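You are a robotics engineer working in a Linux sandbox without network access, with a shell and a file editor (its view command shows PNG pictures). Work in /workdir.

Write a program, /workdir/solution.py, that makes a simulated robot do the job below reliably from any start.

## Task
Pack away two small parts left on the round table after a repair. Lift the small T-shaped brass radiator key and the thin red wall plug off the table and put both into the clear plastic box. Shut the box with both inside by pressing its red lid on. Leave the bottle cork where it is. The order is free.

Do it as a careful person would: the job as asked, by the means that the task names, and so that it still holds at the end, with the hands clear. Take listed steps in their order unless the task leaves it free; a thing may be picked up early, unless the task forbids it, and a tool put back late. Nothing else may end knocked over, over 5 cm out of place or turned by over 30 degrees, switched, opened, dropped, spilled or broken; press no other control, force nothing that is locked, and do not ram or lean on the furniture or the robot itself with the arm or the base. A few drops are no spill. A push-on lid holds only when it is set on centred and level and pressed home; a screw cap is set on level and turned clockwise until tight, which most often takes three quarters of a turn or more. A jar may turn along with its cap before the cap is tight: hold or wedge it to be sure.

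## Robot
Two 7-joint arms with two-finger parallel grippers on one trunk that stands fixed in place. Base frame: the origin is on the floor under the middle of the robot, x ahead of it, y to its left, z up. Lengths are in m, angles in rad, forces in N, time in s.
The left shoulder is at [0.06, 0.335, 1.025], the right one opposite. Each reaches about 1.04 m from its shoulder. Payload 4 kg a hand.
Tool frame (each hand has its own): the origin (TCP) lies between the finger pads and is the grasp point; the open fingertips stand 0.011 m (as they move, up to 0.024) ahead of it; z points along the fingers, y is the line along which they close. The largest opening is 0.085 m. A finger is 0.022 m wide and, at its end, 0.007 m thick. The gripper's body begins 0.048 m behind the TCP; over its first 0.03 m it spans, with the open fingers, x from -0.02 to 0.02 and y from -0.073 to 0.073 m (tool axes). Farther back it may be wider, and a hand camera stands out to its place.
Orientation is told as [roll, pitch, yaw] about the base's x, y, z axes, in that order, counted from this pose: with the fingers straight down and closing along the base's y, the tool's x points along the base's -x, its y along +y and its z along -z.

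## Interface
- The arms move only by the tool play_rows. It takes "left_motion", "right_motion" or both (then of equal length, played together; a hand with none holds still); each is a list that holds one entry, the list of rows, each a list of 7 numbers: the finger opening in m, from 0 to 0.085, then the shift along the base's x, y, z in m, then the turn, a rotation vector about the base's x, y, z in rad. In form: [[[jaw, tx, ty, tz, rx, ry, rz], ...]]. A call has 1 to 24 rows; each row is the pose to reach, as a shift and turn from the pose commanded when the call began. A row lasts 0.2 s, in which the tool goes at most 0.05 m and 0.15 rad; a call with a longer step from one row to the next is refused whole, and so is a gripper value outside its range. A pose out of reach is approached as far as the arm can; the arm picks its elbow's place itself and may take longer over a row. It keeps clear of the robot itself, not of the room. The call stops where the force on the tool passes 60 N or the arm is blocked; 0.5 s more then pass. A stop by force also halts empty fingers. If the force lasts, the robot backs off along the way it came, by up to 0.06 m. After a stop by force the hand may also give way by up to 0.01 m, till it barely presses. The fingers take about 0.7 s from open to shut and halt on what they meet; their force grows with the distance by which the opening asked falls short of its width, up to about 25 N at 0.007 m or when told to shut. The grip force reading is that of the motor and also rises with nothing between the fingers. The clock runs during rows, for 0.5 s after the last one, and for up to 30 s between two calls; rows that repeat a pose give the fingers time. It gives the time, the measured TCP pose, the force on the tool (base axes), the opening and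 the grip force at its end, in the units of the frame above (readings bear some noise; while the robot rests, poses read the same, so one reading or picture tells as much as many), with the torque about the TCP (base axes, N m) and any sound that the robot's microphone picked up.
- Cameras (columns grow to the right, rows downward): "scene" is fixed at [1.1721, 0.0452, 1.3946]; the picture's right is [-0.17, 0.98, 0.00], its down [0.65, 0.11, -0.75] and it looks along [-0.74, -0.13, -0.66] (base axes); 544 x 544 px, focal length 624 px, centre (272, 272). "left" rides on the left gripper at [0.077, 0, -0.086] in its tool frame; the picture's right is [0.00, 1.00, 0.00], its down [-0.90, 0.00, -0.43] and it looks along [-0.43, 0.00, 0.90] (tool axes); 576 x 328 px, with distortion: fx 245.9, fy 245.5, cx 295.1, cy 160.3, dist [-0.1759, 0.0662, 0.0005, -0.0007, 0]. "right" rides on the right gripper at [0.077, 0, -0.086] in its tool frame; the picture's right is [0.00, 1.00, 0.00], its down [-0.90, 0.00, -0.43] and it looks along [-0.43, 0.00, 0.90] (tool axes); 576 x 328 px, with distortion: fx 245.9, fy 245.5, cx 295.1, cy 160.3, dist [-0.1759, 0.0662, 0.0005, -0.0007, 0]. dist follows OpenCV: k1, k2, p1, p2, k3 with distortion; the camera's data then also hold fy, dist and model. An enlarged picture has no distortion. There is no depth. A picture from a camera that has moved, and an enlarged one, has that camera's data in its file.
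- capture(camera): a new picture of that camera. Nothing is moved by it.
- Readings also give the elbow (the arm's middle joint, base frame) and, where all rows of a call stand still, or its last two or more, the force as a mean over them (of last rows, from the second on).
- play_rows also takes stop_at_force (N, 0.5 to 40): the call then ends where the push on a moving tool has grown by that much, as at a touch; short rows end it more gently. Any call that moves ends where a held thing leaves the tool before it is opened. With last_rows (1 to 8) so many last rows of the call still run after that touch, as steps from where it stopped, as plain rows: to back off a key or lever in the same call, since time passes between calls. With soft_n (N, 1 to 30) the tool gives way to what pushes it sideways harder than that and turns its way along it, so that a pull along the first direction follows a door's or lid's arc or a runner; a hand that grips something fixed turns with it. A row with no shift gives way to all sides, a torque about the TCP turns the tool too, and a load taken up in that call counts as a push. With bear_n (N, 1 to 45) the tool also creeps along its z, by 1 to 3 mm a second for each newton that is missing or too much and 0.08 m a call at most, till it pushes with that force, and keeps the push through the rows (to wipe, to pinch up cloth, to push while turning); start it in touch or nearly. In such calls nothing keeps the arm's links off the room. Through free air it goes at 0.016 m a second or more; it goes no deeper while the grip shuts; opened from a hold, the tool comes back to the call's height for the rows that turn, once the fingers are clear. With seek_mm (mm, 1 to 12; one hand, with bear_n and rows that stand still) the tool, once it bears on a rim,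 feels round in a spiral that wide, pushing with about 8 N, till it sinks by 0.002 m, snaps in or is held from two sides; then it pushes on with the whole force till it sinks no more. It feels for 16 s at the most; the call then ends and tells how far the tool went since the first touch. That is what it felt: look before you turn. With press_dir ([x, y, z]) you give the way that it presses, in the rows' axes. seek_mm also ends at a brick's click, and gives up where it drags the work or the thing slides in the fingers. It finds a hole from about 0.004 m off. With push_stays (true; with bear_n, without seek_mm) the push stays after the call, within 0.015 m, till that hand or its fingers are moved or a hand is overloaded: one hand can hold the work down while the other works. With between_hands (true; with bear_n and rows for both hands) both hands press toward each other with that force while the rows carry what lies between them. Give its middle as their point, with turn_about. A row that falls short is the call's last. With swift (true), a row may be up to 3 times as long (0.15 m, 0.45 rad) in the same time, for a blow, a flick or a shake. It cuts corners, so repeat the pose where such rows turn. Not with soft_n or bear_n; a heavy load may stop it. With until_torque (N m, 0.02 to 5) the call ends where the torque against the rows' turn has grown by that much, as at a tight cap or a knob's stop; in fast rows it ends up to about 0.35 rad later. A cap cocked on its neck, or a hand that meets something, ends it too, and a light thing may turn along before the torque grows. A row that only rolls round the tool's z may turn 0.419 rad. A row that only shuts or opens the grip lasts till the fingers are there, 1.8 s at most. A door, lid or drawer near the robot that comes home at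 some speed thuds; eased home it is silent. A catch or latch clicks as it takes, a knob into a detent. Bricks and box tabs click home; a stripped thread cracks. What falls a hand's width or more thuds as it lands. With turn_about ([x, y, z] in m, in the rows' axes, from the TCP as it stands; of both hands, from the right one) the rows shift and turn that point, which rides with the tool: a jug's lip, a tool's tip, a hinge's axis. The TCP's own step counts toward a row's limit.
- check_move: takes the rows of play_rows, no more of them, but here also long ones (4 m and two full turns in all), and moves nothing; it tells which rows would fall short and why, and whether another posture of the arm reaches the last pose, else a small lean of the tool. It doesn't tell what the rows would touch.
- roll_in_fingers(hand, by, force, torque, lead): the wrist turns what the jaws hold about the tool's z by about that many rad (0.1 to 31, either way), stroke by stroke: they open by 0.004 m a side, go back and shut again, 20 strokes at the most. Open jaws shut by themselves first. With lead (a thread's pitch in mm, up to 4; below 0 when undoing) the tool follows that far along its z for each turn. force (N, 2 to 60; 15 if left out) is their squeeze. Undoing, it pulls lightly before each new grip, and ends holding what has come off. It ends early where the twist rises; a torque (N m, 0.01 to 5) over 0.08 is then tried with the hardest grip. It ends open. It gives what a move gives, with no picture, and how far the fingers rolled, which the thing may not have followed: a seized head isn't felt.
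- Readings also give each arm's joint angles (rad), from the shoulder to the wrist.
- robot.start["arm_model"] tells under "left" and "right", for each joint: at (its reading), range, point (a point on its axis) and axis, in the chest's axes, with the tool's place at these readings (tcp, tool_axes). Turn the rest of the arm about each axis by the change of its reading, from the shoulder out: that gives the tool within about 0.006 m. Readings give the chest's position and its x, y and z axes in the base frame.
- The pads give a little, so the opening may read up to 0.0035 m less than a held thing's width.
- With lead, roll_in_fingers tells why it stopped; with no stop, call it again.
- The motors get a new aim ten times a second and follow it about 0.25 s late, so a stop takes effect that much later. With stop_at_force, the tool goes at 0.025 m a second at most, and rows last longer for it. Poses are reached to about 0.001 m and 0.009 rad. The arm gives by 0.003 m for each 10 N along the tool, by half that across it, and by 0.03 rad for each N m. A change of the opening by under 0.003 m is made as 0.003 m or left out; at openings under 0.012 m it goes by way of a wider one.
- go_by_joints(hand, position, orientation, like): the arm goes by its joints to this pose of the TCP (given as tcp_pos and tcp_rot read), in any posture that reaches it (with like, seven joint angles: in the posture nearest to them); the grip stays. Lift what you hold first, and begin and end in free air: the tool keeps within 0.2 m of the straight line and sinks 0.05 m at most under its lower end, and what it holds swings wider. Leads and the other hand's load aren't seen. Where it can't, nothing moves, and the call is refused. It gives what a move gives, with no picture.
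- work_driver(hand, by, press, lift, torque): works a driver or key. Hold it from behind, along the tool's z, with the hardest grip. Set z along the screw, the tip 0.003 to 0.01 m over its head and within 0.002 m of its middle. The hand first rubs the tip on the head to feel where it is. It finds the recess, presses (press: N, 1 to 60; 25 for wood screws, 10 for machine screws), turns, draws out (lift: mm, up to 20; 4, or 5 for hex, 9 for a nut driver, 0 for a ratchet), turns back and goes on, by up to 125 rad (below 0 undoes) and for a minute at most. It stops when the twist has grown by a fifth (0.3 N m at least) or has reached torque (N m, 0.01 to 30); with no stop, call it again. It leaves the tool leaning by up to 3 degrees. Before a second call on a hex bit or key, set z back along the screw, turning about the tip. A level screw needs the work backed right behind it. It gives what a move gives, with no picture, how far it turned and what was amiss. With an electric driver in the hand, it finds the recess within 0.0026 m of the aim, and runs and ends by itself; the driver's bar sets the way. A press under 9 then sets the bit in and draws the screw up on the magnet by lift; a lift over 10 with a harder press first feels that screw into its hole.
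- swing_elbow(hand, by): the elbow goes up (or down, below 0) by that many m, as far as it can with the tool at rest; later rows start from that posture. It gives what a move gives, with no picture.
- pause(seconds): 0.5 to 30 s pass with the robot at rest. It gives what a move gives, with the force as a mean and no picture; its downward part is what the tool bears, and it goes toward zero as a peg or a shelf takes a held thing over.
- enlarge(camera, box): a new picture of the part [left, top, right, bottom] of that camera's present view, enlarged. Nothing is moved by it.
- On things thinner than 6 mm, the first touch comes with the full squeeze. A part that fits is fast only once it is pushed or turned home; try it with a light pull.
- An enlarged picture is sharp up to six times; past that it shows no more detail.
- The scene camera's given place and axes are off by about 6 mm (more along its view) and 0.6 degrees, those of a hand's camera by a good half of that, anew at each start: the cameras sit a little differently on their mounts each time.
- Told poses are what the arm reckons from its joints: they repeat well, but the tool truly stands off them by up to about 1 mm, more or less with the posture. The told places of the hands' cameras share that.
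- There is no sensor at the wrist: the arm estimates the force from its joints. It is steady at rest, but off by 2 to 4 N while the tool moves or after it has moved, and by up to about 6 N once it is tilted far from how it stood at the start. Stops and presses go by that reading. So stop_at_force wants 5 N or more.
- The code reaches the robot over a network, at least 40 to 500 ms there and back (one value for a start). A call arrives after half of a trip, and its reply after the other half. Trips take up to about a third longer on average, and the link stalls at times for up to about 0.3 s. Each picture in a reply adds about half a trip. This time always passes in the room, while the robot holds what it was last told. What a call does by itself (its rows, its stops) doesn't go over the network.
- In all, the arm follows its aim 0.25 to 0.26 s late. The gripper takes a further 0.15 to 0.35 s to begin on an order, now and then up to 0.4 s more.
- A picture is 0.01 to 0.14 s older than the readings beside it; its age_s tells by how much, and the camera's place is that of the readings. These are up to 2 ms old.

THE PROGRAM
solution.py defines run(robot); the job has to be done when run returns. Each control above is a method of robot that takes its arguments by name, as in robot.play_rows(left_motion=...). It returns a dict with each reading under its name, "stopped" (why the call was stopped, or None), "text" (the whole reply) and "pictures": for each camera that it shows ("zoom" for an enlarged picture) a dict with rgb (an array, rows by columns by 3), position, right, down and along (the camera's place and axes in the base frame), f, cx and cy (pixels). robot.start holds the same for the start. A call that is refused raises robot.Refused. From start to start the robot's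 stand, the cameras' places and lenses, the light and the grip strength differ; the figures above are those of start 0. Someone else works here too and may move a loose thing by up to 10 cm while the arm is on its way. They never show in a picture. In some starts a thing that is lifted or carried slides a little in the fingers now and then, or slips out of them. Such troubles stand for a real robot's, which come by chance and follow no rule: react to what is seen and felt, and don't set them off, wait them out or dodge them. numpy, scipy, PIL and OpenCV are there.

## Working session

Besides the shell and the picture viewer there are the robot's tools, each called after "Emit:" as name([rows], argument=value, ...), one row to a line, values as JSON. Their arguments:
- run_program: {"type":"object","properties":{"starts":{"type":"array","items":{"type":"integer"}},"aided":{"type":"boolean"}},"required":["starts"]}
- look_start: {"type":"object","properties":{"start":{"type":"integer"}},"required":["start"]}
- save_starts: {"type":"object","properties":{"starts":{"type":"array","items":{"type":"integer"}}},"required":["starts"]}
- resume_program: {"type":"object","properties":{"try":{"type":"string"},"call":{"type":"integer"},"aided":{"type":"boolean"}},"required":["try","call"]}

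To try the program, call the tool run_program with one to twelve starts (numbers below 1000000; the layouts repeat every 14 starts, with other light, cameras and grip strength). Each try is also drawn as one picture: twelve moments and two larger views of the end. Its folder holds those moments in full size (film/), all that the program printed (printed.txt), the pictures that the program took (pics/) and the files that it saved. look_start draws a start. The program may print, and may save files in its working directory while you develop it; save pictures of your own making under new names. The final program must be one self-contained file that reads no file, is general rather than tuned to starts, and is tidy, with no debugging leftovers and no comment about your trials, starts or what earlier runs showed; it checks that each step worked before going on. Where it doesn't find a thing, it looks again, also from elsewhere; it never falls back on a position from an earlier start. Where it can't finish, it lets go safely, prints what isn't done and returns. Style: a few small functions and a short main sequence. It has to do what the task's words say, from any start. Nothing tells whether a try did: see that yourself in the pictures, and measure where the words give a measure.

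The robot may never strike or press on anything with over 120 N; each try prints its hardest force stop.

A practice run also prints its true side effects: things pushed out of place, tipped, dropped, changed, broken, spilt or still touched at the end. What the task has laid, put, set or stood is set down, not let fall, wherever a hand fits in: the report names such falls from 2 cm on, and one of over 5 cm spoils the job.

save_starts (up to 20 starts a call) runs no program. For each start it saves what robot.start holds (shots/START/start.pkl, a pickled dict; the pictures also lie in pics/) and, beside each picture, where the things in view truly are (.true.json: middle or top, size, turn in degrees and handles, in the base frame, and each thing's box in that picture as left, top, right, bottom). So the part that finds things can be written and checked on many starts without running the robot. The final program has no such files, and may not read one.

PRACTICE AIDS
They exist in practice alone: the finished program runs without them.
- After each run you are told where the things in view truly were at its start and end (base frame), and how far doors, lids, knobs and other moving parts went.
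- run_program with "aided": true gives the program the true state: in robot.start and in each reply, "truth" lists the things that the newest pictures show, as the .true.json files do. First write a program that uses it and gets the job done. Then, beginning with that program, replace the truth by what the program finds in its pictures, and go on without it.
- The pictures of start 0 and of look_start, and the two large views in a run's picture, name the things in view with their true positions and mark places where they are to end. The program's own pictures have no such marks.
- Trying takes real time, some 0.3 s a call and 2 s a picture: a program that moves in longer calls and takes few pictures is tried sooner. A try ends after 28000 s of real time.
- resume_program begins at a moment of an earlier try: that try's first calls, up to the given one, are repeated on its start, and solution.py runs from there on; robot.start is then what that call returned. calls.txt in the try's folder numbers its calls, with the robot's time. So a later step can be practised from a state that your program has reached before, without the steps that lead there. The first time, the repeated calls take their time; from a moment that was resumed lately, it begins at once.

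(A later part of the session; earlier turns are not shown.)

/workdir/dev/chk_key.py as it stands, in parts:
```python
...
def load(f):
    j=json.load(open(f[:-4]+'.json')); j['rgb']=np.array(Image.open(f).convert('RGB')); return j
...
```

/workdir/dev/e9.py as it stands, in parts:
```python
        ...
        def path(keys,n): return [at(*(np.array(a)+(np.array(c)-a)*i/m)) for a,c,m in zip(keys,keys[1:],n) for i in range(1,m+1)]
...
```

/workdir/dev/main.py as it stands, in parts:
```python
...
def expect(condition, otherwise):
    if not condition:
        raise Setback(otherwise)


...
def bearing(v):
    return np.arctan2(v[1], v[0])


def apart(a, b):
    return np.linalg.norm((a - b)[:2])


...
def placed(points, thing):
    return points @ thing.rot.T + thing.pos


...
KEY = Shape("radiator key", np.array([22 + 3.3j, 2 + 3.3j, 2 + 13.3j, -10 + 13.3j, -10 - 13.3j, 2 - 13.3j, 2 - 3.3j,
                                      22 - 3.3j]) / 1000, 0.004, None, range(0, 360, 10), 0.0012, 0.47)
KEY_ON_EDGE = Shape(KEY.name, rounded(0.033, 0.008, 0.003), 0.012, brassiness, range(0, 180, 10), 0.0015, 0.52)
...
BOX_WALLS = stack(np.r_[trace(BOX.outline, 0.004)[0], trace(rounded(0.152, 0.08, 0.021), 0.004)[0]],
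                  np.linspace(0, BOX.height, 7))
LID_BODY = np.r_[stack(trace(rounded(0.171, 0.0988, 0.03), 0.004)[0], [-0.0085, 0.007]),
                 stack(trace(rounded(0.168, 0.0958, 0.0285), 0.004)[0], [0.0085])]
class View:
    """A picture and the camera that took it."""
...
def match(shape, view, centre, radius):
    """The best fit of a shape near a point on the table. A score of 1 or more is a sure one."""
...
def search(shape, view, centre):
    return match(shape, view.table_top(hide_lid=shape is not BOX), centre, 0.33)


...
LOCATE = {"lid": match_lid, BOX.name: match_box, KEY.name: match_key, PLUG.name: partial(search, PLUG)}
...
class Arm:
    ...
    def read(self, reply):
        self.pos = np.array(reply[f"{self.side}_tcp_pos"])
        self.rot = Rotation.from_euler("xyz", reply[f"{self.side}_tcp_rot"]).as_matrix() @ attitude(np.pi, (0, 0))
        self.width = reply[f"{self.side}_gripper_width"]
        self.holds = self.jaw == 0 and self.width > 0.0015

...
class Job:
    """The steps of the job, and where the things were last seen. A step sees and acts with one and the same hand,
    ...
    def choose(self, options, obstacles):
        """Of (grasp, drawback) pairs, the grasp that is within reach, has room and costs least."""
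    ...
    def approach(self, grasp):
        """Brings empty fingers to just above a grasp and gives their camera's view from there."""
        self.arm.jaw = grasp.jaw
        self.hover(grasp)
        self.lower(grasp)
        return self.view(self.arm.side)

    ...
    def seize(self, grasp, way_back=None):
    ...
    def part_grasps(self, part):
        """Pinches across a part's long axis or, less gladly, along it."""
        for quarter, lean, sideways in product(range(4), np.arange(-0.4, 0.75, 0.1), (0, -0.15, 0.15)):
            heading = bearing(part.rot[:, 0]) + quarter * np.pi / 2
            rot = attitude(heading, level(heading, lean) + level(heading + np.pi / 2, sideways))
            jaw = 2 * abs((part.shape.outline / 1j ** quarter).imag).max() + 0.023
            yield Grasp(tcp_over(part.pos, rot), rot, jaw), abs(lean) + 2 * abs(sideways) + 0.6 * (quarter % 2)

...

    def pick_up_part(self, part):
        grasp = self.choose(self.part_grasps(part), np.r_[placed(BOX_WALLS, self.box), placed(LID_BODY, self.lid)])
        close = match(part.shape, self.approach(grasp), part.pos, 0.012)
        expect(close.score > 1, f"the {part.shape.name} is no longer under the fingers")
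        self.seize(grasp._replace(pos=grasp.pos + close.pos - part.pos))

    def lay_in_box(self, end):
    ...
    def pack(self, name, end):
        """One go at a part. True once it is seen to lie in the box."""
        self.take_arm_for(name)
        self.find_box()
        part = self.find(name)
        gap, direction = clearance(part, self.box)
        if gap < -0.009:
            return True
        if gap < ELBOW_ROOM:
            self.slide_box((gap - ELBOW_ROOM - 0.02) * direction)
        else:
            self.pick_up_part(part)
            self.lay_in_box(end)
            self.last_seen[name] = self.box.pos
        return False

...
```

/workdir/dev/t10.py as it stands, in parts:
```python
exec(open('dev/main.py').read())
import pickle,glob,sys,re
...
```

```bash
cd /workdir && cat > dev/chk_key3.py <<'E'
import pickle,numpy as np
R=pickle.load(open('/workdir/dev/keyscores.pkl','rb'))
def q(x): return np.round(np.percentile(x,[0,2,10,50,90,98,100]),2) if len(x) else None
print({str(r[3]) for r in R}.__len__(), R[0])
for name,sel in [('flat table',lambda r: not r[1] and r[2]<0.757),('edge table',lambda r: not r[1] and r[2]>=0.757),('flat box',lambda r:r[1] and r[2]<0.761),('edge box',lambda r:r[1] and r[2]>=0.761)]:
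    S=[r for r in R if sel(r)]
    print(name,len(S))
    if not S: continue
    print('  flat near true',q([r[9] for r in S]))
    print('  flat best',q([r[5] for r in S]),'false best',q([r[5] for r in S if r[6]>0.015]), sum(r[6]>0.015 for r in S))
    print('  edge best',q([r[7] for r in S if r[8]<=0.015]),'false best',q([r[7] for r in S if r[8]>0.015]))
    if 'edge' in name:
        seen=set()
        for r in S:
            k=(r[0].split('/')[3],round(r[9],1))
            if k not in seen: seen.add(k); print('   ',r[0][14:],r[2],r[3],r[4],np.round(r[5:],3))
    else:
        for r in S:
            if r[9]<1.03: print('   ',r[0][14:],r[2],r[3],r[4],np.round(r[5:],3))
E
python dev/chk_key3.py
```

```text
4 ('/workdir/runs/015_start0/p020_left_findkey.pkl', np.False_, np.float64(0.754), 0, 0.0, 1.344132900238037, np.float64(0.007299315036357849), 1.4865435361862183, np.float64(0.012093386622447834), 1.344132900238037)
flat table 235
  flat near true [0.62 0.69 0.77 1.45 1.65 1.72 1.79]
  flat best [0.7  0.74 0.81 1.45 1.65 1.72 1.79] false best [0.7  0.74 0.8  0.82 0.84 0.92 0.96] 24
  edge best [0.7  0.89 1.13 1.27 1.4  1.48 1.53] false best [0.71 0.88 1.21 1.29 1.47 1.5  1.51]
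    020_start0/p035_left_findbox.pkl 0.755 167 121.0 [0.795 0.004 1.292 0.003 0.795]
    020_start0/p046_left_findbox.pkl 0.755 167 121.0 [0.742 0.004 1.25  0.004 0.742]
    020_start0/p055_left_findbox.pkl 0.755 167 121.0 [0.754 0.004 1.296 0.003 0.754]
    020_start0/p064_left_findbox.pkl 0.755 167 121.0 [0.696 0.103 1.136 0.003 0.653]
    020_start0/p073_left_findbox.pkl 0.755 167 121.0 [0.737 0.003 1.231 0.003 0.737]
    020_start0/p076_left_findkey.pkl 0.755 167 121.0 [1.017 0.005 1.229 0.004 1.017]
    020_start0/p082_left_findbox.pkl 0.755 167 121.0 [0.725 0.004 1.259 0.003 0.725]
    020_start0/p085_left_findkey.pkl 0.755 167 121.0 [1.004 0.006 1.331 0.007 1.004]
    020_start0/p091_left_findbox.pkl 0.755 167 121.0 [0.782 0.003 1.279 0.004 0.782]
    020_start0/p100_left_findbox.pkl 0.755 167 121.0 [0.781 0.002 1.282 0.003 0.781]
    020_start0/p109_left_findbox.pkl 0.755 167 121.0 [0.733 0.004 1.242 0.003 0.733]
    020_start0/p118_left_findbox.pkl 0.755 167 121.0 [0.74  0.004 1.249 0.004 0.74 ]
    020_start0/p127_left_findbox.pkl 0.755 167 121.0 [0.766 0.004 1.273 0.004 0.766]
    020_start0/p136_left_findbox.pkl 0.755 167 121.0 [0.763 0.004 1.276 0.004 0.763]
    020_start0/p145_left_findbox.pkl 0.755 167 121.0 [0.757 0.004 1.302 0.004 0.757]
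    020_start0/p148_left_findkey.pkl 0.755 167 121.0 [1.009 0.006 1.352 0.007 1.009]
    020_start0/p154_left_findbox.pkl 0.755 167 121.0 [0.764 0.004 1.294 0.004 0.764]
    020_start0/p165_right_findbox.pkl 0.755 167 121.0 [0.751 0.011 1.261 0.011 0.751]
    020_start0/p184_right_findbox.pkl 0.755 167 121.0 [0.835 0.01  1.324 0.009 0.835]
    020_start0/p195_right_findbox.pkl 0.755 167 121.0 [0.816 0.01  1.291 0.009 0.816]
    020_start0/p217_right_findbox.pkl 0.755 167 121.0 [0.8   0.149 1.246 0.009 0.778]
    020_start0/p220_right_findplug.pkl 0.755 167 121.0 [0.842 0.009 1.267 0.009 0.842]
    020_start1/p037_left_findbox.pkl 0.755 167 -83.0 [0.816 0.016 1.348 0.008 0.624]
    020_start1/p047_left_findbox.pkl 0.755 167 -83.0 [0.841 0.078 1.272 0.011 0.698]
    020_start1/p055_left_findbox.pkl 0.755 167 -83.0 [0.807 0.078 1.25  0.008 0.639]
    020_start1/p063_left_findbox.pkl 0.755 167 -83.0 [0.831 0.016 1.155 0.011 0.772]
    020_start1/p072_left_findbox.pkl 0.755 167 -83.0 [0.807 0.031 1.149 0.011 0.732]
    020_start1/p080_left_findbox.pkl 0.755 167 -83.0 [0.839 0.031 1.277 0.011 0.747]
    020_start1/p089_left_findbox.pkl 0.755 167 -83.0 [0.801 0.077 1.126 0.011 0.781]
    020_start1/p098_left_findbox.pkl 0.755 167 -83.0 [0.811 0.078 1.297 0.011 0.695]
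    020_start1/p107_left_findbox.pkl 0.755 167 -83.0 [0.818 0.078 1.204 0.01  0.735]
    020_start1/p115_left_findbox.pkl 0.755 167 -83.0 [0.81  0.031 1.245 0.011 0.791]
    020_start1/p124_left_findbox.pkl 0.755 167 -83.0 [0.817 0.031 1.218 0.011 0.781]
    020_start1/p133_left_findbox.pkl 0.755 167 -83.0 [0.83  0.077 1.289 0.01  0.677]
    020_start1/p142_left_findbox.pkl 0.755 167 -83.0 [0.817 0.078 1.324 0.011 0.783]
    020_start1/p151_left_findbox.pkl 0.755 167 -83.0 [0.822 0.016 1.182 0.01  0.822]
    020_start1/p161_left_findbox.pkl 0.755 167 -83.0 [0.805 0.006 1.12  0.011 0.805]
    020_start1/p180_left_findbox.pkl 0.755 167 -83.0 [0.804 0.031 1.129 0.011 0.801]
    020_start1/p202_left_findbox.pkl 0.755 167 -83.0 [0.826 0.077 1.188 0.011 0.777]
    020_start1/p205_left_findplug.pkl 0.755 167 -83.0 [0.826 0.016 1.236 0.01  0.767]
    020_start3/p035_left_findbox.pkl 0.755 167 106.0 [0.81  0.171 0.698 0.005 0.66 ]
    020_start3/p040_left_findkey.pkl 0.755 167 106.0 [0.867 0.02  1.22  0.005 0.855]
    020_start3/p047_left_findbox.pkl 0.755 167 106.0 [0.811 0.104 0.743 0.005 0.697]
    020_start3/p050_left_findkey.pkl 0.755 167 106.0 [0.963 0.019 1.111 0.005 0.897]
    020_start3/p057_left_findbox.pkl 0.755 167 106.0 [0.793 0.104 0.803 0.005 0.727]
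    020_start3/p065_left_findbox.pkl 0.755 167 106.0 [0.874 0.008 1.124 0.005 0.874]
    020_start3/p073_left_findbox.pkl 0.755 167 106.0 [0.939 0.008 1.008 0.007 0.939]
    020_start3/p081_left_findbox.pkl 0.755 167 106.0 [0.847 0.009 1.002 0.007 0.847]
    020_start3/p089_left_findbox.pkl 0.755 167 106.0 [0.872 0.009 1.023 0.005 0.872]
    020_start3/p121_left_findbox.pkl 0.755 167 106.0 [1.028 0.008 1.135 0.005 1.028]
    020_start3/p129_left_findbox.pkl 0.755 167 106.0 [0.982 0.01  1.174 0.013 0.982]
    020_start3/p138_left_findbox.pkl 0.755 167 106.0 [0.956 0.011 1.223 0.015 0.956]
    020_start3/p158_right_findbox.pkl 0.755 167 106.0 [1.023 0.004 1.19  0.01  1.023]
edge table 195
  flat near true [0.61 0.64 0.67 0.75 0.87 0.93 1.07]
  flat best [0.67 0.68 0.74 0.82 0.92 0.98 1.07] false best [0.67 0.7  0.75 0.81 0.92 0.99 1.06] 131
  edge best [0.94 0.99 1.07 1.26 1.4  1.44 1.45] false best [0.98 0.98 0.98 0.98 0.98 0.98 0.98]
    020_start11/p035_left_findbox.pkl 0.761 90 116.0 [0.819 0.168 1.051 0.003 0.78 ]
    020_start11/p065_left_findkey.pkl 0.761 90 116.0 [0.909 0.013 1.316 0.005 0.909]
    020_start11/p067_left_findkey.pkl 0.761 90 116.0 [0.935 0.026 1.239 0.004 0.703]
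    020_start11/p217_left_findkey.pkl 0.761 90 116.0 [0.915 0.025 1.017 0.    0.605]
    020_start11/p477_left_findkey.pkl 0.761 90 116.0 [1.070e+00 1.100e-02 1.329e+00 1.000e-03 1.070e+00]
    020_start2/p035_left_findbox.pkl 0.761 90 161.0 [0.767 0.13  1.417 0.003 0.759]
    020_start2/p045_left_findkey.pkl 0.761 90 161.0 [0.89  0.014 1.207 0.    0.89 ]
    020_start2/p057_left_findkey.pkl 0.761 90 161.0 [0.701 0.007 1.247 0.004 0.701]
    020_start2/p171_left_findkey.pkl 0.761 90 161.0 [9.520e-01 1.400e-02 1.253e+00 1.000e-03 9.520e-01]
    020_start2/p613_left_findbox.pkl 0.761 90 161.0 [0.76  0.211 1.436 0.003 0.646]
    022_start2/p015_left_findbox.pkl 0.761 90 161.0 [0.763 0.129 1.376 0.003 0.708]
    022_start2/p019_left_findkey.pkl 0.761 90 161.0 [0.862 0.014 1.266 0.003 0.862]
    023_start11/p010_right_findbox.pkl 0.761 90 116.0 [0.792 0.181 1.379 0.004 0.638]
    023_start11/p015_left_findbox.pkl 0.761 90 116.0 [0.818 0.016 1.213 0.005 0.818]
    023_start11/p019_left_findkey.pkl 0.761 90 116.0 [0.777 0.157 1.185 0.002 0.681]
    024_start2/p015_left_findbox.pkl 0.761 90 161.0 [0.768 0.202 1.372 0.005 0.714]
    024_start2/p019_left_findkey.pkl 0.761 90 161.0 [0.921 0.014 1.204 0.002 0.921]
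    025_start11/p015_left_findbox.pkl 0.761 90 116.0 [0.835 0.166 1.289 0.003 0.761]
    025_start11/p019_left_findkey.pkl 0.761 90 116.0 [0.756 0.159 1.255 0.002 0.684]
flat box 233
  flat near true [0.   0.   0.2  1.33 1.51 1.64 1.76]
  flat best [0.63 0.75 0.93 1.33 1.51 1.64 1.76] false best [0.63 0.64 0.72 0.78 0.84 0.9  0.91] 24
  edge best [0.77 1.22 1.34 1.39 1.47 1.5  1.52] false best [0.34 0.35 0.38 0.48 1.36 1.38 1.38]
    015_start0/p101_right_findlid.pkl 0.758 0 -88.0 [0.796 0.196 0.344 0.274 0.   ]
    015_start0/p110_right_findlid.pkl 0.758 0 -88.0 [0.796 0.196 0.383 0.269 0.   ]
    015_start1/p101_right_findlid.pkl 0.758 0 -89.0 [0.797 0.065 0.457 0.192 0.   ]
    015_start1/p111_right_findlid.pkl 0.758 0 -89.0 [0.886 0.217 0.485 0.19  0.   ]
    015_start10/p098_right_findlid.pkl 0.758 0 -89.0 [0.769 0.216 0.436 0.194 0.   ]
    015_start10/p108_right_findlid.pkl 0.758 0 -89.0 [0.773 0.208 0.407 0.194 0.   ]
    015_start2/p099_right_findlid.pkl 0.758 0 -90.0 [0.842 0.066 0.503 0.194 0.   ]
    015_start2/p108_right_findlid.pkl 0.758 0 -90.0 [0.83  0.066 0.46  0.193 0.   ]
    015_start3/p113_right_findlid.pkl 0.758 0 -91.0 [0.626 0.196 0.434 0.257 0.   ]
    015_start3/p123_right_findlid.pkl 0.758 0 -91.0 [0.653 0.202 0.441 0.192 0.   ]
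    015_start4/p100_right_findlid.pkl 0.758 0 -89.0 [0.733 0.316 0.415 0.33  0.   ]
    015_start4/p110_right_findlid.pkl 0.758 0 -89.0 [0.726 0.209 0.381 0.315 0.   ]
    015_start5/p091_left_findbox.pkl 0.758 0 -89.0 [0.977 0.008 1.366 0.012 0.977]
    015_start5/p126_right_findlid.pkl 0.758 0 -89.0 [0.766 0.069 0.498 0.204 0.   ]
    015_start5/p135_right_findlid.pkl 0.758 0 -89.0 [0.724 0.068 0.481 0.203 0.   ]
    015_start6/p099_right_findlid.pkl 0.758 0 -90.0 [0.834 0.208 0.506 0.22  0.   ]
    015_start6/p109_right_findlid.pkl 0.758 0 -90.0 [0.783 0.137 0.494 0.319 0.   ]
    015_start7/p110_right_findlid.pkl 0.758 0 -91.0 [0.915 0.21  0.421 0.206 0.   ]
    015_start7/p119_right_findlid.pkl 0.758 0 -91.0 [0.803 0.202 0.44  0.227 0.   ]
    015_start8/p123_right_findlid.pkl 0.758 0 -89.0 [0.772 0.208 0.566 0.355 0.   ]
    015_start8/p133_right_findlid.pkl 0.758 0 -89.0 [0.816 0.189 0.642 0.357 0.   ]
    015_start9/p116_right_findlid.pkl 0.758 0 -91.0 [0.766 0.212 0.353 0.132 0.   ]
    015_start9/p126_right_findlid.pkl 0.758 0 -90.0 [0.792 0.213 0.366 0.129 0.   ]
    025_start11/p124_right_findlid.pkl 0.759 167 34.0 [0.779 0.206 0.496 0.188 0.   ]
    025_start11/p134_right_findlid.pkl 0.759 167 34.0 [0.753 0.067 0.547 0.186 0.   ]
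edge box 116
  flat near true [0.   0.55 0.62 0.68 0.76 0.79 0.83]
  flat best [0.74 0.75 0.78 0.83 0.89 0.91 0.96] false best [0.74 0.75 0.78 0.83 0.89 0.92 0.96] 109
  edge best [1.05 1.11 1.16 1.34 1.45 1.68 1.69] false best [0.46 0.46 0.47 0.47 0.48 0.48 0.48]
    022_start2/p036_left_findbox.pkl 0.765 90 89.0 [0.793 0.016 1.35  0.002 0.758]
    022_start2/p039_left_findkey.pkl 0.765 90 89.0 [0.772 0.016 1.33  0.002 0.749]
    023_start11/p050_left_findbox.pkl 0.765 90 91.0 [0.903 0.025 1.429 0.003 0.664]
    023_start11/p053_left_findkey.pkl 0.765 90 91.0 [0.865 0.07  1.354 0.002 0.776]
    023_start11/p089_left_findkey.pkl 0.765 90 91.0 [0.867 0.025 1.396 0.003 0.646]
    024_start2/p036_left_findbox.pkl 0.765 90 90.0 [0.869 0.017 1.377 0.002 0.549]
    024_start2/p039_left_findkey.pkl 0.765 90 90.0 [0.869 0.017 1.337 0.002 0.653]
    024_start2/p042_left_findbox.pkl 0.765 90 90.0 [0.887 0.017 1.377 0.002 0.595]
    024_start2/p098_right_findlid.pkl 0.765 90 90.0 [0.836 0.074 0.464 0.185 0.   ]
    025_start11/p050_left_findbox.pkl 0.765 90 91.0 [0.836 0.068 1.441 0.003 0.672]
    025_start11/p053_left_findkey.pkl 0.765 90 91.0 [0.781 0.077 1.355 0.004 0.615]
```

```bash
cd /workdir && cat > dev/chk_key4.py <<'E'
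import sys, glob, pickle, json, numpy as np
sys.path.insert(0,'/workdir/dev')
import main as m
from PIL import Image
def rep(f,v,c,extra):
    z=np.r_[c[:2],0.75]
    a=m.match(m.KEY,v,z,0.012); b=m.match(m.KEY_ON_EDGE,v,z,0.012)
    print(f[14:],extra,'flat',round(float(a.score),2),round(np.degrees(m.bearing(a.rot[:,0]))),'edge',round(float(b.score),2),round(np.degrees(m.bearing(b.rot[:,0]))))
for f in sorted(glob.glob('/workdir/runs/01[45]_*/p*_left_*.pkl')+glob.glob('/workdir/runs/02[0-5]_*/p*_left_*.pkl')):
    if 'find' in f: continue
    o=pickle.load(open(f,'rb'))
    if 'radiator key' not in o['seen']: continue
    T=o['truth']['radiator key']; c=np.array(T['centre']); v=m.View(o['pic'])
    if m.apart(np.array(o['now']['left_tcp_pos']),c)>0.03 or o['now']['left_tcp_pos'][2]>0.81: continue
    rep(f,v,c,(c[2],T['tilt'],T['yaw']))
for n in ('046','057'):
    f=f'/workdir/runs/027_start50/pics/{n}_left.png'
    j=json.load(open(f[:-4]+'.json')); j['rgb']=np.array(Image.open(f).convert('RGB'))
    rep(f,m.View(j),np.array([0.662,0.22,0.75]),'')
E
time python dev/chk_key4.py
```

```text
015_start0/p023_left_pack.pkl (np.float64(0.754), 0, 0.0) flat 1.47 0 edge 1.15 150
015_start1/p025_left_pack.pkl (np.float64(0.754), 0, 0.0) flat 1.5 0 edge 1.16 150
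015_start10/p023_left_pack.pkl (np.float64(0.754), 0, 0.0) flat 1.6 0 edge 1.32 0
015_start11/p023_left_pack.pkl (np.float64(0.754), 0, 0.0) flat 1.53 0 edge 1.14 90
015_start11/p032_left_pack.pkl (np.float64(0.754), 0, 0.0) flat 1.46 0 edge 1.17 90
015_start11/p041_left_pack.pkl (np.float64(0.754), 0, 0.0) flat 1.5 0 edge 1.16 20
015_start11/p050_left_pack.pkl (np.float64(0.754), 0, 0.0) flat 1.47 0 edge 1.14 90
015_start11/p059_left_pack.pkl (np.float64(0.754), 0, 0.0) flat 1.48 0 edge 1.2 160
015_start11/p068_left_pack.pkl (np.float64(0.754), 0, 0.0) flat 1.46 0 edge 1.18 20
015_start11/p077_left_pack.pkl (np.float64(0.754), 0, 0.0) flat 1.5 0 edge 1.21 160
015_start11/p086_left_pack.pkl (np.float64(0.754), 0, 0.0) flat 1.45 0 edge 1.16 20
015_start11/p095_left_pack.pkl (np.float64(0.754), 0, 0.0) flat 1.47 0 edge 1.2 20
015_start11/p104_left_pack.pkl (np.float64(0.754), 0, 0.0) flat 1.49 0 edge 1.16 160
015_start2/p023_left_pack.pkl (np.float64(0.754), 0, 0.0) flat 1.48 0 edge 1.19 20
015_start3/p023_left_pack.pkl (np.float64(0.754), 0, 0.0) flat 1.55 0 edge 1.14 20
015_start4/p025_left_pack.pkl (np.float64(0.754), 0, 0.0) flat 1.53 0 edge 1.2 160
015_start5/p034_left_pack.pkl (np.float64(0.754), 0, -1.0) flat 1.64 0 edge 1.23 90
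015_start6/p023_left_pack.pkl (np.float64(0.754), 0, 0.0) flat 1.59 0 edge 1.32 10
015_start7/p034_left_pack.pkl (np.float64(0.754), 0, -2.0) flat 1.41 0 edge 1.17 150
015_start8/p034_left_pack.pkl (np.float64(0.754), 0, -1.0) flat 1.55 0 edge 1.14 0
015_start9/p023_left_pack.pkl (np.float64(0.754), 0, 0.0) flat 1.51 0 edge 1.19 20
020_start0/p023_left_pack.pkl (np.float64(0.754), 0, 0.0) flat 1.29 0 edge 1.24 90
020_start0/p043_left_pack.pkl (np.float64(0.755), 167, 121.0) flat 0.69 90 edge 0.92 10
020_start0/p052_left_pack.pkl (np.float64(0.755), 167, 121.0) flat 0.66 100 edge 1.08 10
020_start0/p061_left_pack.pkl (np.float64(0.755), 167, 121.0) flat 0.69 90 edge 1.04 10
020_start0/p070_left_pack.pkl (np.float64(0.755), 167, 121.0) flat 0.7 90 edge 0.98 10
020_start0/p079_left_pack.pkl (np.float64(0.755), 167, 121.0) flat 0.7 90 edge 0.94 10
020_start0/p088_left_pack.pkl (np.float64(0.755), 167, 121.0) flat 0.72 90 edge 0.96 10
020_start0/p097_left_pack.pkl (np.float64(0.755), 167, 121.0) flat 0.66 90 edge 0.95 10
020_start0/p106_left_pack.pkl (np.float64(0.755), 167, 121.0) flat 0.71 90 edge 0.94 10
020_start0/p115_left_pack.pkl (np.float64(0.755), 167, 121.0) flat 0.72 90 edge 0.93 10
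020_start0/p124_left_pack.pkl (np.float64(0.755), 167, 121.0) flat 0.69 90 edge 1.0 10
020_start0/p133_left_pack.pkl (np.float64(0.755), 167, 121.0) flat 0.71 90 edge 0.99 10
020_start0/p142_left_pack.pkl (np.float64(0.755), 167, 121.0) flat 0.73 90 edge 1.02 10
020_start0/p151_left_pack.pkl (np.float64(0.755), 167, 121.0) flat 0.61 90 edge 1.12 0
020_start0/p160_left_pack.pkl (np.float64(0.755), 167, 121.0) flat 0.77 90 edge 1.03 10
020_start1/p025_left_pack.pkl (np.float64(0.754), 0, 0.0) flat 1.47 0 edge 1.18 150
020_start1/p069_left_pack.pkl (np.float64(0.755), 167, -83.0) flat 1.0 -80 edge 0.77 10
020_start1/p086_left_pack.pkl (np.float64(0.755), 167, -83.0) flat 0.92 -80 edge 1.14 10
020_start1/p095_left_pack.pkl (np.float64(0.755), 167, -83.0) flat 0.94 -80 edge 1.14 10
020_start1/p104_left_pack.pkl (np.float64(0.755), 167, -83.0) flat 0.96 -80 edge 1.06 10
020_start1/p121_left_pack.pkl (np.float64(0.755), 167, -83.0) flat 0.96 -80 edge 1.0 10
020_start1/p130_left_pack.pkl (np.float64(0.755), 167, -83.0) flat 0.87 -80 edge 1.38 0
020_start1/p139_left_pack.pkl (np.float64(0.755), 167, -83.0) flat 0.94 -80 edge 1.15 10
020_start1/p148_left_pack.pkl (np.float64(0.755), 167, -83.0) flat 0.89 -80 edge 1.38 0
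020_start1/p157_left_pack.pkl (np.float64(0.755), 167, -83.0) flat 0.91 -80 edge 1.18 10
020_start10/p023_left_pack.pkl (np.float64(0.754), 0, 0.0) flat 1.61 0 edge 1.25 160
020_start10/p043_left_pack.pkl (np.float64(0.755), 167, -53.0) flat 1.23 -60 edge 1.09 150
020_start11/p023_left_pack.pkl (np.float64(0.754), 0, 0.0) flat 1.49 0 edge 1.15 160
020_start11/p480_left_pack.pkl (np.float64(0.761), 90, 116.0) flat 0.95 -160 edge 1.15 130
020_start2/p023_left_pack.pkl (np.float64(0.754), 0, 0.0) flat 1.45 0 edge 1.17 160
020_start3/p023_left_pack.pkl (np.float64(0.754), 0, 0.0) flat 1.47 0 edge 1.16 20
020_start3/p135_left_pack.pkl (np.float64(0.755), 167, 106.0) flat 0.8 110 edge 1.01 30
020_start3/p144_left_pack.pkl (np.float64(0.755), 167, 106.0) flat 0.81 110 edge 1.05 70
020_start3/p153_left_pack.pkl (np.float64(0.755), 167, 106.0) flat 0.79 100 edge 1.1 60
020_start4/p036_left_pack.pkl (np.float64(0.754), 0, -3.0) flat 1.44 0 edge 1.18 170
020_start4/p058_left_pack.pkl (np.float64(0.755), 167, -20.0) flat 1.36 -20 edge 1.15 70
020_start5/p023_left_pack.pkl (np.float64(0.754), 0, 0.0) flat 1.53 0 edge 1.22 0
020_start5/p043_left_pack.pkl (np.float64(0.754), 0, -5.0) flat 1.2 -10 edge 1.24 10
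020_start5/p072_left_pack.pkl (np.float64(0.754), 0, -24.0) flat 1.16 -30 edge 1.26 170
020_start6/p023_left_pack.pkl (np.float64(0.754), 0, 0.0) flat 1.58 0 edge 1.28 10
020_start7/p023_left_pack.pkl (np.float64(0.754), 0, 0.0) flat 1.49 0 edge 1.18 150
020_start7/p083_left_pack.pkl (np.float64(0.754), 0, -22.0) flat 1.38 -20 edge 0.83 130
020_start8/p034_left_pack.pkl (np.float64(0.754), 0, 7.0) flat 1.59 10 edge 1.32 10
020_start8/p055_left_pack.pkl (np.float64(0.754), 0, 173.0) flat 1.2 170 edge 1.19 20
020_start9/p023_left_pack.pkl (np.float64(0.754), 0, 0.0) flat 1.55 0 edge 1.26 90
021_start0/p023_left_pack.pkl (np.float64(0.754), 0, 0.0) flat 1.41 0 edge 1.2 10
021_start0/p054_left_pack.pkl (np.float64(0.754), 0, 86.0) flat 0.93 90 edge 1.21 0
021_start0/p063_left_pack.pkl (np.float64(0.754), 0, 86.0) flat 1.05 80 edge 1.24 70
021_start1/p036_left_pack.pkl (np.float64(0.754), 0, 7.0) flat 1.5 10 edge 1.3 0
021_start1/p068_left_pack.pkl (np.float64(0.755), 167, -17.0) flat 1.37 -20 edge 1.11 160
021_start1/p138_left_slide_box.pkl (np.float64(0.759), 167, -95.0) flat 1.1 -100 edge 1.2 160
021_start10/p023_left_pack.pkl (np.float64(0.754), 0, 0.0) flat 1.57 0 edge 1.26 0
021_start10/p043_left_pack.pkl (np.float64(0.754), 180, -48.0) flat 1.66 -50 edge 1.24 130
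021_start10/p090_left_slide_box.pkl (np.float64(0.759), 167, -89.0) flat 1.17 -90 edge 1.55 90
021_start10/p126_left_slide_box.pkl (np.float64(0.759), 167, -88.0) flat 1.18 -90 edge 1.47 100
021_start11/p023_left_pack.pkl (np.float64(0.754), 0, 0.0) flat 1.37 0 edge 1.15 10
021_start11/p057_left_pack.pkl (np.float64(0.754), 0, -106.0) flat 1.51 -110 edge 1.25 90
021_start11/p105_left_slide_box.pkl (np.float64(0.758), 0, 92.0) flat 1.26 90 edge 0.74 110
021_start11/p117_left_slide_box.pkl (np.float64(0.758), 0, 92.0) flat 1.33 100 edge 1.05 0
021_start2/p023_left_pack.pkl (np.float64(0.754), 0, 0.0) flat 1.5 0 edge 1.13 20
021_start2/p056_left_pack.pkl (np.float64(0.754), 180, 22.0) flat 1.71 20 edge 1.18 20
021_start2/p124_left_slide_box.pkl (np.float64(0.759), 167, -88.0) flat 0.93 -80 edge 1.51 120
021_start3/p023_left_pack.pkl (np.float64(0.754), 0, 0.0) flat 1.52 0 edge 1.22 160
021_start3/p054_left_pack.pkl (np.float64(0.754), 180, 59.0) flat 1.36 60 edge 1.13 80
021_start7/p023_left_pack.pkl (np.float64(0.754), 0, 0.0) flat 1.51 0 edge 1.24 150
021_start7/p055_left_pack.pkl (np.float64(0.754), 0, -154.0) flat 1.37 -150 edge 1.39 20
021_start8/p023_left_pack.pkl (np.float64(0.754), 0, 0.0) flat 1.54 0 edge 1.13 0
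021_start8/p057_left_pack.pkl (np.float64(0.755), 167, 25.0) flat 1.33 20 edge 1.16 0
021_start8/p081_left_pack.pkl (np.float64(0.754), 0, -61.0) flat 1.5 -60 edge 1.16 140
021_start8/p153_left_slide_box.pkl (np.float64(0.758), 0, -89.0) flat 1.11 -90 edge 1.45 70
022_start2/p022_left_pack.pkl (np.float64(0.761), 90, 161.0) flat 0.72 -30 edge 1.21 160
023_start11/p036_left_pack.pkl (np.float64(0.761), 90, 116.0) flat 0.67 90 edge 1.36 120
023_start11/p333_left_slide_box.pkl (np.float64(0.765), 90, 91.0) flat 0.85 90 edge 1.21 90
024_start2/p022_left_pack.pkl (np.float64(0.761), 90, 161.0) flat 0.72 -30 edge 1.35 160
025_start11/p036_left_pack.pkl (np.float64(0.761), 90, 116.0) flat 0.76 110 edge 1.44 120
025_start11/p086_left_slide_box.pkl (np.float64(0.765), 90, 91.0) flat 1.07 90 edge 0.64 80
027_start50/pics/046_left.png  flat 1.08 -30 edge 1.04 170
027_start50/pics/057_left.png  flat 1.47 -30 edge 1.2 0
real	0m5.534s
user	0m4.826s
sys	0m0.282s
```

```bash
cd /workdir && python - <<'E'
p='dev/main.py'
s=open(p).read()
old="""    def pick_up_part(self, part):
        grasp = self.choose(self.part_grasps(part), np.r_[placed(BOX_WALLS, self.box), placed(LID_BODY, self.lid)])
        close = match(part.shape, self.approach(grasp), part.pos, 0.012)
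        expect(close.score > 1, f"the {part.shape.name} is no longer under the fingers")
        self.seize(grasp._replace(pos=grasp.pos + close.pos - part.pos))
"""
new="""    def approach_part(self, part):
        \"\"\"Comes over a part, sees it from close by, and gives the grasp that suits it as it is seen there.\"\"\"
        grasp = self.choose(self.part_grasps(part), np.r_[placed(BOX_WALLS, self.box), placed(LID_BODY, self.lid)])
        view = self.approach(grasp)
        if part.shape is KEY_ON_EDGE and (flat := match(KEY, view, part.pos, 0.012)).score > 1:
            return self.approach_part(flat)
        close = match(part.shape, view, part.pos, 0.012)
        expect(close.score > 1, f"the {part.shape.name} is no longer under the fingers")
        return grasp._replace(pos=grasp.pos + close.pos - part.pos)
"""
assert old in s
s=s.replace(old,new)
old2="            self.pick_up_part(part)\n"
assert old2 in s
s=s.replace(old2,"            self.seize(self.approach_part(part))\n")
open(p,'w').write(s)
E
grep -n "pick_up_part\|approach_part" dev/main.py; awk 'length>120' dev/main.py; cp dev/main.py solution.py; sed -n 20,45p runs/027_start50/calls.txt
```

```text
575:    def approach_part(self, part):
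580:            return self.approach_part(flat)
605:            self.seize(self.approach_part(part))
20 35.0 s capture
21 37.8 s play_rows
22 41.3 s play_rows
23 41.4 s capture
24 43.6 s play_rows
25 45.1 s play_rows
26 46.7 s play_rows
27 48.2 s play_rows
28 50.0 s play_rows
29 50.8 s play_rows
30 52.4 s play_rows
31 52.6 s capture
32 53.6 s capture
33 55.5 s play_rows
34 55.7 s capture
35 58.0 s play_rows
36 58.1 s capture
37 63.2 s play_rows
38 66.6 s play_rows
39 66.8 s capture
40 68.5 s play_rows
41 72.4 s play_rows
42 72.5 s capture
43 73.5 s capture
44 75.3 s play_rows
45 75.4 s capture
```

Emit:
run_program(starts=[50])

```text
start 50: the program ran to its end; ended at 177 s after 109 calls; force stops 0; side effects: none; picture: runs/028_start50/film.png
truly, at the start (base frame, m): radiator key middle [0.64, 0.268, 0.754], turned 0.0 degrees; food box middle [0.75, 0.098, 0.78], turned 0.0 degrees; wall plug middle [0.55, 0.048, 0.753], turned 0.0 degrees; lid middle [0.769, -0.12, 0.763], turned 0.0 degrees; cork middle [0.8, 0.298, 0.764], turned 0.0 degrees
truly, at the end (base frame, m): radiator key middle [0.744, 0.088, 0.758], turned -89.0 degrees; food box middle [0.749, 0.1, 0.78], turned 0.0 degrees; wall plug middle [0.774, 0.093, 0.757], turned -92.0 degrees; lid middle [0.749, 0.1, 0.809], turned 0.0 degrees; cork middle [0.8, 0.298, 0.764], turned 0.0 degrees
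Both parts are in the box and its lid is on.
```

```bash
cd /workdir && cat dev/res.py; cat dev/wrap.py; cat > dev/res2.py <<'E'

_mk = match_key
_n = [0]
def _forced(view, centre):
    t = _mk(view, centre)
    if np.linalg.norm(view.eye - centre) < 0.4 and _n[0] < 1 and t.score > 0.85 and apart(t.pos, centre) < 0.05:
        _n[0] += 1
        t = search(KEY_ON_EDGE, view, centre)
        print('forced on edge', t.pos.round(3), np.degrees(bearing(t.rot[:, 0])), t.score)
    return t
LOCATE[KEY.name] = _forced
_ap = Job.approach_part
def _ap2(self, part):
    print('approach_part', 'edge' if part.shape is KEY_ON_EDGE else 'flat', part.pos.round(3), round(np.degrees(bearing(part.rot[:, 0]))), part.score)
    return _ap(self, part)
Job.approach_part = _ap2
Job.shut = lambda self: True
E
cat dev/main.py dev/res2.py > solution.py
```

```text
def inject(P):
    s=dict(P.start); s.setdefault('arm_model',{'left': {'point': [[0.06, 0.33, -0.1284], [0.06, 0.3354, 0.0], [0.1236, 0.3414, 0.2006], [0.1835, 0.3359, 0.4023], [0.3493, 0.2097, 0.3949], [0.4353, 0.148, 0.3906], [0.4351, 0.1479, 0.2232]], 'tcp': [0.435, 0.148, 0.0811]}, 'right': {'point': [[0.06, -0.33, -0.1284], [0.0596, -0.3354, 0.0], [0.1269, -0.3466, 0.1991], [0.1909, -0.3465, 0.3996], [0.3512, -0.2155, 0.3747], [0.4344, -0.1513, 0.3613], [0.4345, -0.1511, 0.1939]], 'tcp': [0.4346, -0.151, 0.0518]}}); s.setdefault('chest position',[0,0,1.0248])
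    s['pictures']={c:P.capture(camera=c)['pictures'][c] for c in ('left','right')}; P.start=s
    init=Job.__init__
    def i2(self,robot):
        init(self,robot); self.table=0.8
    Job.__init__=i2

_run = run
def run(robot):
    P = Proxy(robot); np.set_printoptions(suppress=True)
    def d(t): return f"{np.round(t.pos*1e3,1)} {np.round(np.degrees(Rotation.from_matrix(t.rot).as_euler('xyz')),1)} s{t.score:.2f}"
    for name in ('survey','find','check_box_stayed','pack','seize','withdraw','see_held_lid','hook_on','put_lid_on','press','approach_lid','slide_box'):
        def deco(f, name=name):
            def g(self, *a, **k):
                old = P.tag; P.tag = name + (a[0].split()[-1] if name=='find' else '')
                if name not in ('find','see_held_lid','approach_lid','check_box_stayed'): log('>>', name)
                try:
                    r = f(self, *a, **k)
                except Exception as e:
                    log('!!', name, repr(e)); raise
                finally:
                    P.tag = old
                if name == 'find': log('   found', a[0], d(r), 'EDGE' if r.shape is KEY_ON_EDGE else '')
                if name in ('approach_lid','see_held_lid'): log('   '+name, d(self.lid), 'dz %.1f' % ((self.lid.pos[2]-self.lid_home.pos[2])*1e3))
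                return r
            return g
        setattr(Job, name, deco(getattr(Job, name)))
    sb=Job.slide_box
    def sb2(self,shift):
        print('slide',np.round(shift[:2],3)); sb(self,shift)
    if 'inject' in globals(): Job.slide_box=sb2
    if 'inject' in globals(): inject(P)
    _run(P)
```

Emit:
resume_program(try="027_start50", call=36)

```text
start 50: the program crashed; ended at 58 s after 0 calls; force stops 0; side effects: none; picture: runs/029_start50/film.png
truly, at the start (base frame, m): radiator key middle [0.64, 0.268, 0.754], turned 0.0 degrees; food box middle [0.75, 0.098, 0.78], turned 0.0 degrees; wall plug middle [0.55, 0.048, 0.753], turned 0.0 degrees; lid middle [0.769, -0.12, 0.763], turned 0.0 degrees; cork middle [0.8, 0.298, 0.764], turned 0.0 degrees
truly, at the end (base frame, m): radiator key middle [0.677, 0.215, 0.754], turned -26.0 degrees; food box middle [0.75, 0.098, 0.78], turned 0.0 degrees; wall plug middle [0.55, 0.048, 0.753], turned 0.0 degrees; cork middle [0.8, 0.298, 0.764], turned 0.0 degrees; dining table middle [0.85, 0.098, 0.375], turned 3.0 degrees; lid middle [0.769, -0.12, 0.763], turned 0.0 degrees
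Traceback (most recent call last):
  File "solution.py", line 752, in run
    job = Job(robot)
  File "solution.py", line 412, in __init__
    self.arms = Arm(robot, "left"), Arm(robot, "right")
                                    ~~~^^^^^^^^^^^^^^^^
  File "solution.py", line 339, in __init__
    self.camera = (robot.start["pictures"][side]["position"] - self.pos) @ self.rot
                   ~~~~~~~~~~~~~~~~~~~~~~~^^^^^^
KeyError: 'right'
```

```bash
cd /workdir && cat dev/main.py dev/proxy.py dev/res.py dev/res2.py dev/wrap.py > solution.py
```

```text
(no output)
```

Emit:
resume_program(try="027_start50", call=36)

```text
start 50: the program ran to its end; ended at 171 s after 71 calls; force stops 0; side effects: none; picture: runs/030_start50/film.png
truly, at the start (base frame, m): radiator key middle [0.64, 0.268, 0.754], turned 0.0 degrees; food box middle [0.75, 0.098, 0.78], turned 0.0 degrees; wall plug middle [0.55, 0.048, 0.753], turned 0.0 degrees; lid middle [0.769, -0.12, 0.763], turned 0.0 degrees; cork middle [0.8, 0.298, 0.764], turned 0.0 degrees
truly, at the end (base frame, m): radiator key middle [0.72, 0.107, 0.758], turned -89.0 degrees; food box middle [0.751, 0.098, 0.78], turned 0.0 degrees; wall plug middle [0.774, 0.093, 0.757], turned -90.0 degrees; cork middle [0.8, 0.298, 0.764], turned 0.0 degrees
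forced on edge [0.661 0.22  0.745] 59.99999999999999 1.1607417
approach_part edge [0.661 0.22  0.745] 60 1.1607417
approach_part flat [0.665 0.209 0.745] -30 1.1454151
approach_part flat [0.544 0.051 0.745] 0 1.3078675
Both parts are in the box and its lid is on.
```

```bash
cd /workdir && cp dev/main.py solution.py && cp dev/main.py dev/good_v4.py && cmp solution.py dev/main.py && grep -n "pickle\|open(\|truth\|inject" solution.py
```

```text
(no output)
```

Emit:
run_program(starts=[56,57,58,59,60,61,62,63,64,65,66,67])

```text
start 56: the program ran to its end; ended at 233 s after 116 calls; force stops 0; side effects: none; picture: runs/031_start56/film.png
truly, at the start (base frame, m): radiator key middle [0.64, 0.168, 0.754], turned 0.0 degrees; food box middle [0.75, -0.002, 0.78], turned 0.0 degrees; wall plug middle [0.55, -0.052, 0.753], turned 0.0 degrees
truly, at the end (base frame, m): radiator key middle [0.792, -0.005, 0.758], turned -90.0 degrees; food box middle [0.749, -0.003, 0.78], turned 0.0 degrees; wall plug middle [0.805, 0.001, 0.762], turned 92.0 degrees; cork middle [0.8, 0.198, 0.764], turned 0.0 degrees
Both parts are in the box and its lid is on.

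start 57: the program ran to its end; ended at 329 s after 175 calls; force stops 0; side effects: none; picture: runs/031_start57/film.png
truly, at the start (base frame, m): radiator key middle [0.59, 0.218, 0.754], turned 0.0 degrees; food box middle [0.7, 0.048, 0.78], turned 0.0 degrees; wall plug middle [0.5, -0.002, 0.753], turned 0.0 degrees; cork middle [0.75, 0.248, 0.764], turned 0.0 degrees
truly, at the end (base frame, m): radiator key middle [0.695, 0.04, 0.758], turned -91.0 degrees; food box middle [0.698, 0.051, 0.78], turned -2.0 degrees; wall plug middle [0.725, 0.043, 0.757], turned -93.0 degrees; cork middle [0.75, 0.248, 0.764], turned 0.0 degrees; lid middle [0.698, 0.051, 0.809], turned -2.0 degrees
Trying again: it has slipped out of the fingers.
Trying again: it has slipped out of the fingers.
Trying again: the lid lay askew and goes back on the table first.
Trying again: it has slipped out of the fingers.
Both parts are in the box and its lid is on.

start 58: the program ran to its end; ended at 168 s after 110 calls; force stops 0; side effects: none; picture: runs/031_start58/film.png
truly, at the start (base frame, m): radiator key middle [0.64, 0.268, 0.754], turned 0.0 degrees; food box middle [0.75, 0.098, 0.78], turned 0.0 degrees; wall plug middle [0.55, 0.048, 0.753], turned 0.0 degrees; cork middle [0.8, 0.298, 0.764], turned 0.0 degrees
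truly, at the end (base frame, m): radiator key middle [0.757, 0.092, 0.758], turned -89.0 degrees; food box middle [0.748, 0.1, 0.78], turned 0.0 degrees; wall plug middle [0.787, 0.099, 0.757], turned -90.0 degrees; lid middle [0.748, 0.1, 0.809], turned 0.0 degrees; cork middle [0.8, 0.298, 0.764], turned 0.0 degrees
Both parts are in the box and its lid is on.

start 59: the program ran to its end; ended at 189 s after 112 calls; force stops 0; side effects: none; picture: runs/031_start59/film.png
truly, at the start (base frame, m): radiator key middle [0.64, 0.168, 0.754], turned 0.0 degrees; food box middle [0.75, -0.002, 0.78], turned 0.0 degrees; wall plug middle [0.55, -0.052, 0.753], turned 0.0 degrees; lid middle [0.769, -0.22, 0.763], turned 0.0 degrees
truly, at the end (base frame, m): radiator key middle [0.777, -0.007, 0.758], turned -91.0 degrees; food box middle [0.751, -0.003, 0.78], turned 0.0 degrees; wall plug middle [0.811, -0.004, 0.757], turned 90.0 degrees
Both parts are in the box and its lid is on.

start 60: the program ran to its end; ended at 201 s after 121 calls; force stops 0; side effects: none; picture: runs/031_start60/film.png
truly, at the start (base frame, m): radiator key middle [0.59, 0.218, 0.754], turned 0.0 degrees; food box middle [0.7, 0.048, 0.78], turned 0.0 degrees; wall plug middle [0.5, -0.002, 0.753], turned 0.0 degrees; cork middle [0.75, 0.248, 0.764], turned 0.0 degrees; lid middle [0.719, -0.17, 0.763], turned 0.0 degrees
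truly, at the end (base frame, m): radiator key middle [0.702, 0.048, 0.758], turned -89.0 degrees; food box middle [0.7, 0.048, 0.78], turned 0.0 degrees; wall plug middle [0.732, 0.052, 0.757], turned -91.0 degrees; cork middle [0.75, 0.248, 0.764], turned 0.0 degrees; lid middle [0.7, 0.048, 0.809], turned 0.0 degrees
Trying again: the radiator key is no longer under the fingers.
Both parts are in the box and its lid is on.

start 61: the program ran to its end; ended at 171 s after 109 calls; force stops 0; side effects: none; picture: runs/031_start61/film.png
truly, at the start (base frame, m): radiator key middle [0.64, 0.268, 0.754], turned 0.0 degrees; food box middle [0.75, 0.098, 0.78], turned 0.0 degrees; wall plug middle [0.55, 0.048, 0.753], turned 0.0 degrees; lid middle [0.769, -0.12, 0.763], turned 0.0 degrees; cork middle [0.8, 0.298, 0.764], turned 0.0 degrees
truly, at the end (base frame, m): radiator key middle [0.762, 0.098, 0.758], turned -89.0 degrees; food box middle [0.75, 0.102, 0.78], turned 0.0 degrees; wall plug middle [0.792, 0.105, 0.757], turned -90.0 degrees; lid middle [0.75, 0.102, 0.809], turned 0.0 degrees; cork middle [0.8, 0.298, 0.764], turned 0.0 degrees
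Both parts are in the box and its lid is on.

start 62: the program ran to its end; ended at 172 s after 110 calls; force stops 0; side effects: none; picture: runs/031_start62/film.png
truly, at the start (base frame, m): radiator key middle [0.64, 0.168, 0.754], turned 0.0 degrees; food box middle [0.75, -0.002, 0.78], turned 0.0 degrees; wall plug middle [0.55, -0.052, 0.753], turned 0.0 degrees; cork middle [0.8, 0.198, 0.764], turned 0.0 degrees
truly, at the end (base frame, m): radiator key middle [0.769, -0.011, 0.758], turned -90.0 degrees; food box middle [0.747, 0.0, 0.78], turned 0.0 degrees; wall plug middle [0.796, 0.002, 0.757], turned 84.0 degrees
Both parts are in the box and its lid is on.

start 63: the program ran to its end; ended at 214 s after 137 calls; force stops 0; side effects: none; picture: runs/031_start63/film.png
truly, at the start (base frame, m): radiator key middle [0.59, 0.218, 0.754], turned 0.0 degrees; food box middle [0.7, 0.048, 0.78], turned 0.0 degrees; wall plug middle [0.5, -0.002, 0.753], turned 0.0 degrees; lid middle [0.719, -0.17, 0.763], turned 0.0 degrees; cork middle [0.75, 0.248, 0.764], turned 0.0 degrees
truly, at the end (base frame, m): radiator key middle [0.692, 0.043, 0.758], turned -88.0 degrees; food box middle [0.697, 0.052, 0.78], turned 0.0 degrees; wall plug middle [0.722, 0.047, 0.757], turned -93.0 degrees; cork middle [0.75, 0.248, 0.764], turned 0.0 degrees; lid middle [0.697, 0.052, 0.809], turned 0.0 degrees
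Trying again: it has slipped out of the fingers.
Trying again: it has slipped out of the fingers.
Both parts are in the box and its lid is on.

start 64: the program ran to its end; ended at 159 s after 104 calls; force stops 0; side effects: none; picture: runs/031_start64/film.png
truly, at the start (base frame, m): radiator key middle [0.64, 0.268, 0.754], turned 0.0 degrees; food box middle [0.75, 0.098, 0.78], turned 0.0 degrees; wall plug middle [0.55, 0.048, 0.753], turned 0.0 degrees; lid middle [0.769, -0.12, 0.763], turned 0.0 degrees
truly, at the end (base frame, m): radiator key middle [0.753, 0.1, 0.758], turned -89.0 degrees; food box middle [0.744, 0.111, 0.78], turned 0.0 degrees; wall plug middle [0.784, 0.106, 0.757], turned -92.0 degrees; lid middle [0.744, 0.111, 0.809], turned 0.0 degrees; cork middle [0.8, 0.298, 0.764], turned 0.0 degrees
Trying again: it has slipped out of the fingers.
Both parts are in the box and its lid is on.

start 65: the program ran to its end; ended at 174 s after 108 calls; force stops 0; side effects: none; picture: runs/031_start65/film.png
truly, at the start (base frame, m): radiator key middle [0.64, 0.168, 0.754], turned 0.0 degrees; food box middle [0.75, -0.002, 0.78], turned 0.0 degrees; wall plug middle [0.55, -0.052, 0.753], turned 0.0 degrees
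truly, at the end (base frame, m): radiator key middle [0.777, -0.009, 0.758], turned -90.0 degrees; food box middle [0.752, -0.001, 0.78], turned 1.0 degrees; wall plug middle [0.8, 0.001, 0.757], turned 83.0 degrees; cork middle [0.8, 0.198, 0.764], turned 0.0 degrees
Both parts are in the box and its lid is on.

start 66: the program ran to its end; ended at 220 s after 135 calls; force stops 0; side effects: none; picture: runs/031_start66/film.png
truly, at the start (base frame, m): radiator key middle [0.59, 0.218, 0.754], turned 0.0 degrees; food box middle [0.7, 0.048, 0.78], turned 0.0 degrees; wall plug middle [0.5, -0.002, 0.753], turned 0.0 degrees; lid middle [0.719, -0.17, 0.763], turned 0.0 degrees
truly, at the end (base frame, m): radiator key middle [0.705, 0.052, 0.759], turned 89.0 degrees; food box middle [0.699, 0.047, 0.78], turned 0.0 degrees; wall plug middle [0.74, 0.046, 0.757], turned -93.0 degrees; cork middle [0.75, 0.248, 0.764], turned 0.0 degrees; lid middle [0.699, 0.047, 0.809], turned 0.0 degrees
Trying again: it has slipped out of the fingers.
Trying again: it has slipped out of the fingers.
Both parts are in the box and its lid is on.

start 67: the program ran to its end; ended at 186 s after 110 calls; force stops 0; side effects: none; picture: runs/031_start67/film.png
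truly, at the start (base frame, m): radiator key middle [0.64, 0.268, 0.754], turned 0.0 degrees; food box middle [0.75, 0.098, 0.78], turned 0.0 degrees; wall plug middle [0.55, 0.048, 0.753], turned 0.0 degrees; lid middle [0.769, -0.12, 0.763], turned 0.0 degrees
truly, at the end (base frame, m): radiator key middle [0.756, 0.094, 0.758], turned -88.0 degrees; food box middle [0.746, 0.099, 0.78], turned 0.0 degrees; wall plug middle [0.786, 0.098, 0.757], turned -88.0 degrees; lid middle [0.746, 0.099, 0.809], turned 0.0 degrees; cork middle [0.8, 0.298, 0.764], turned 0.0 degrees
Both parts are in the box and its lid is on.
```

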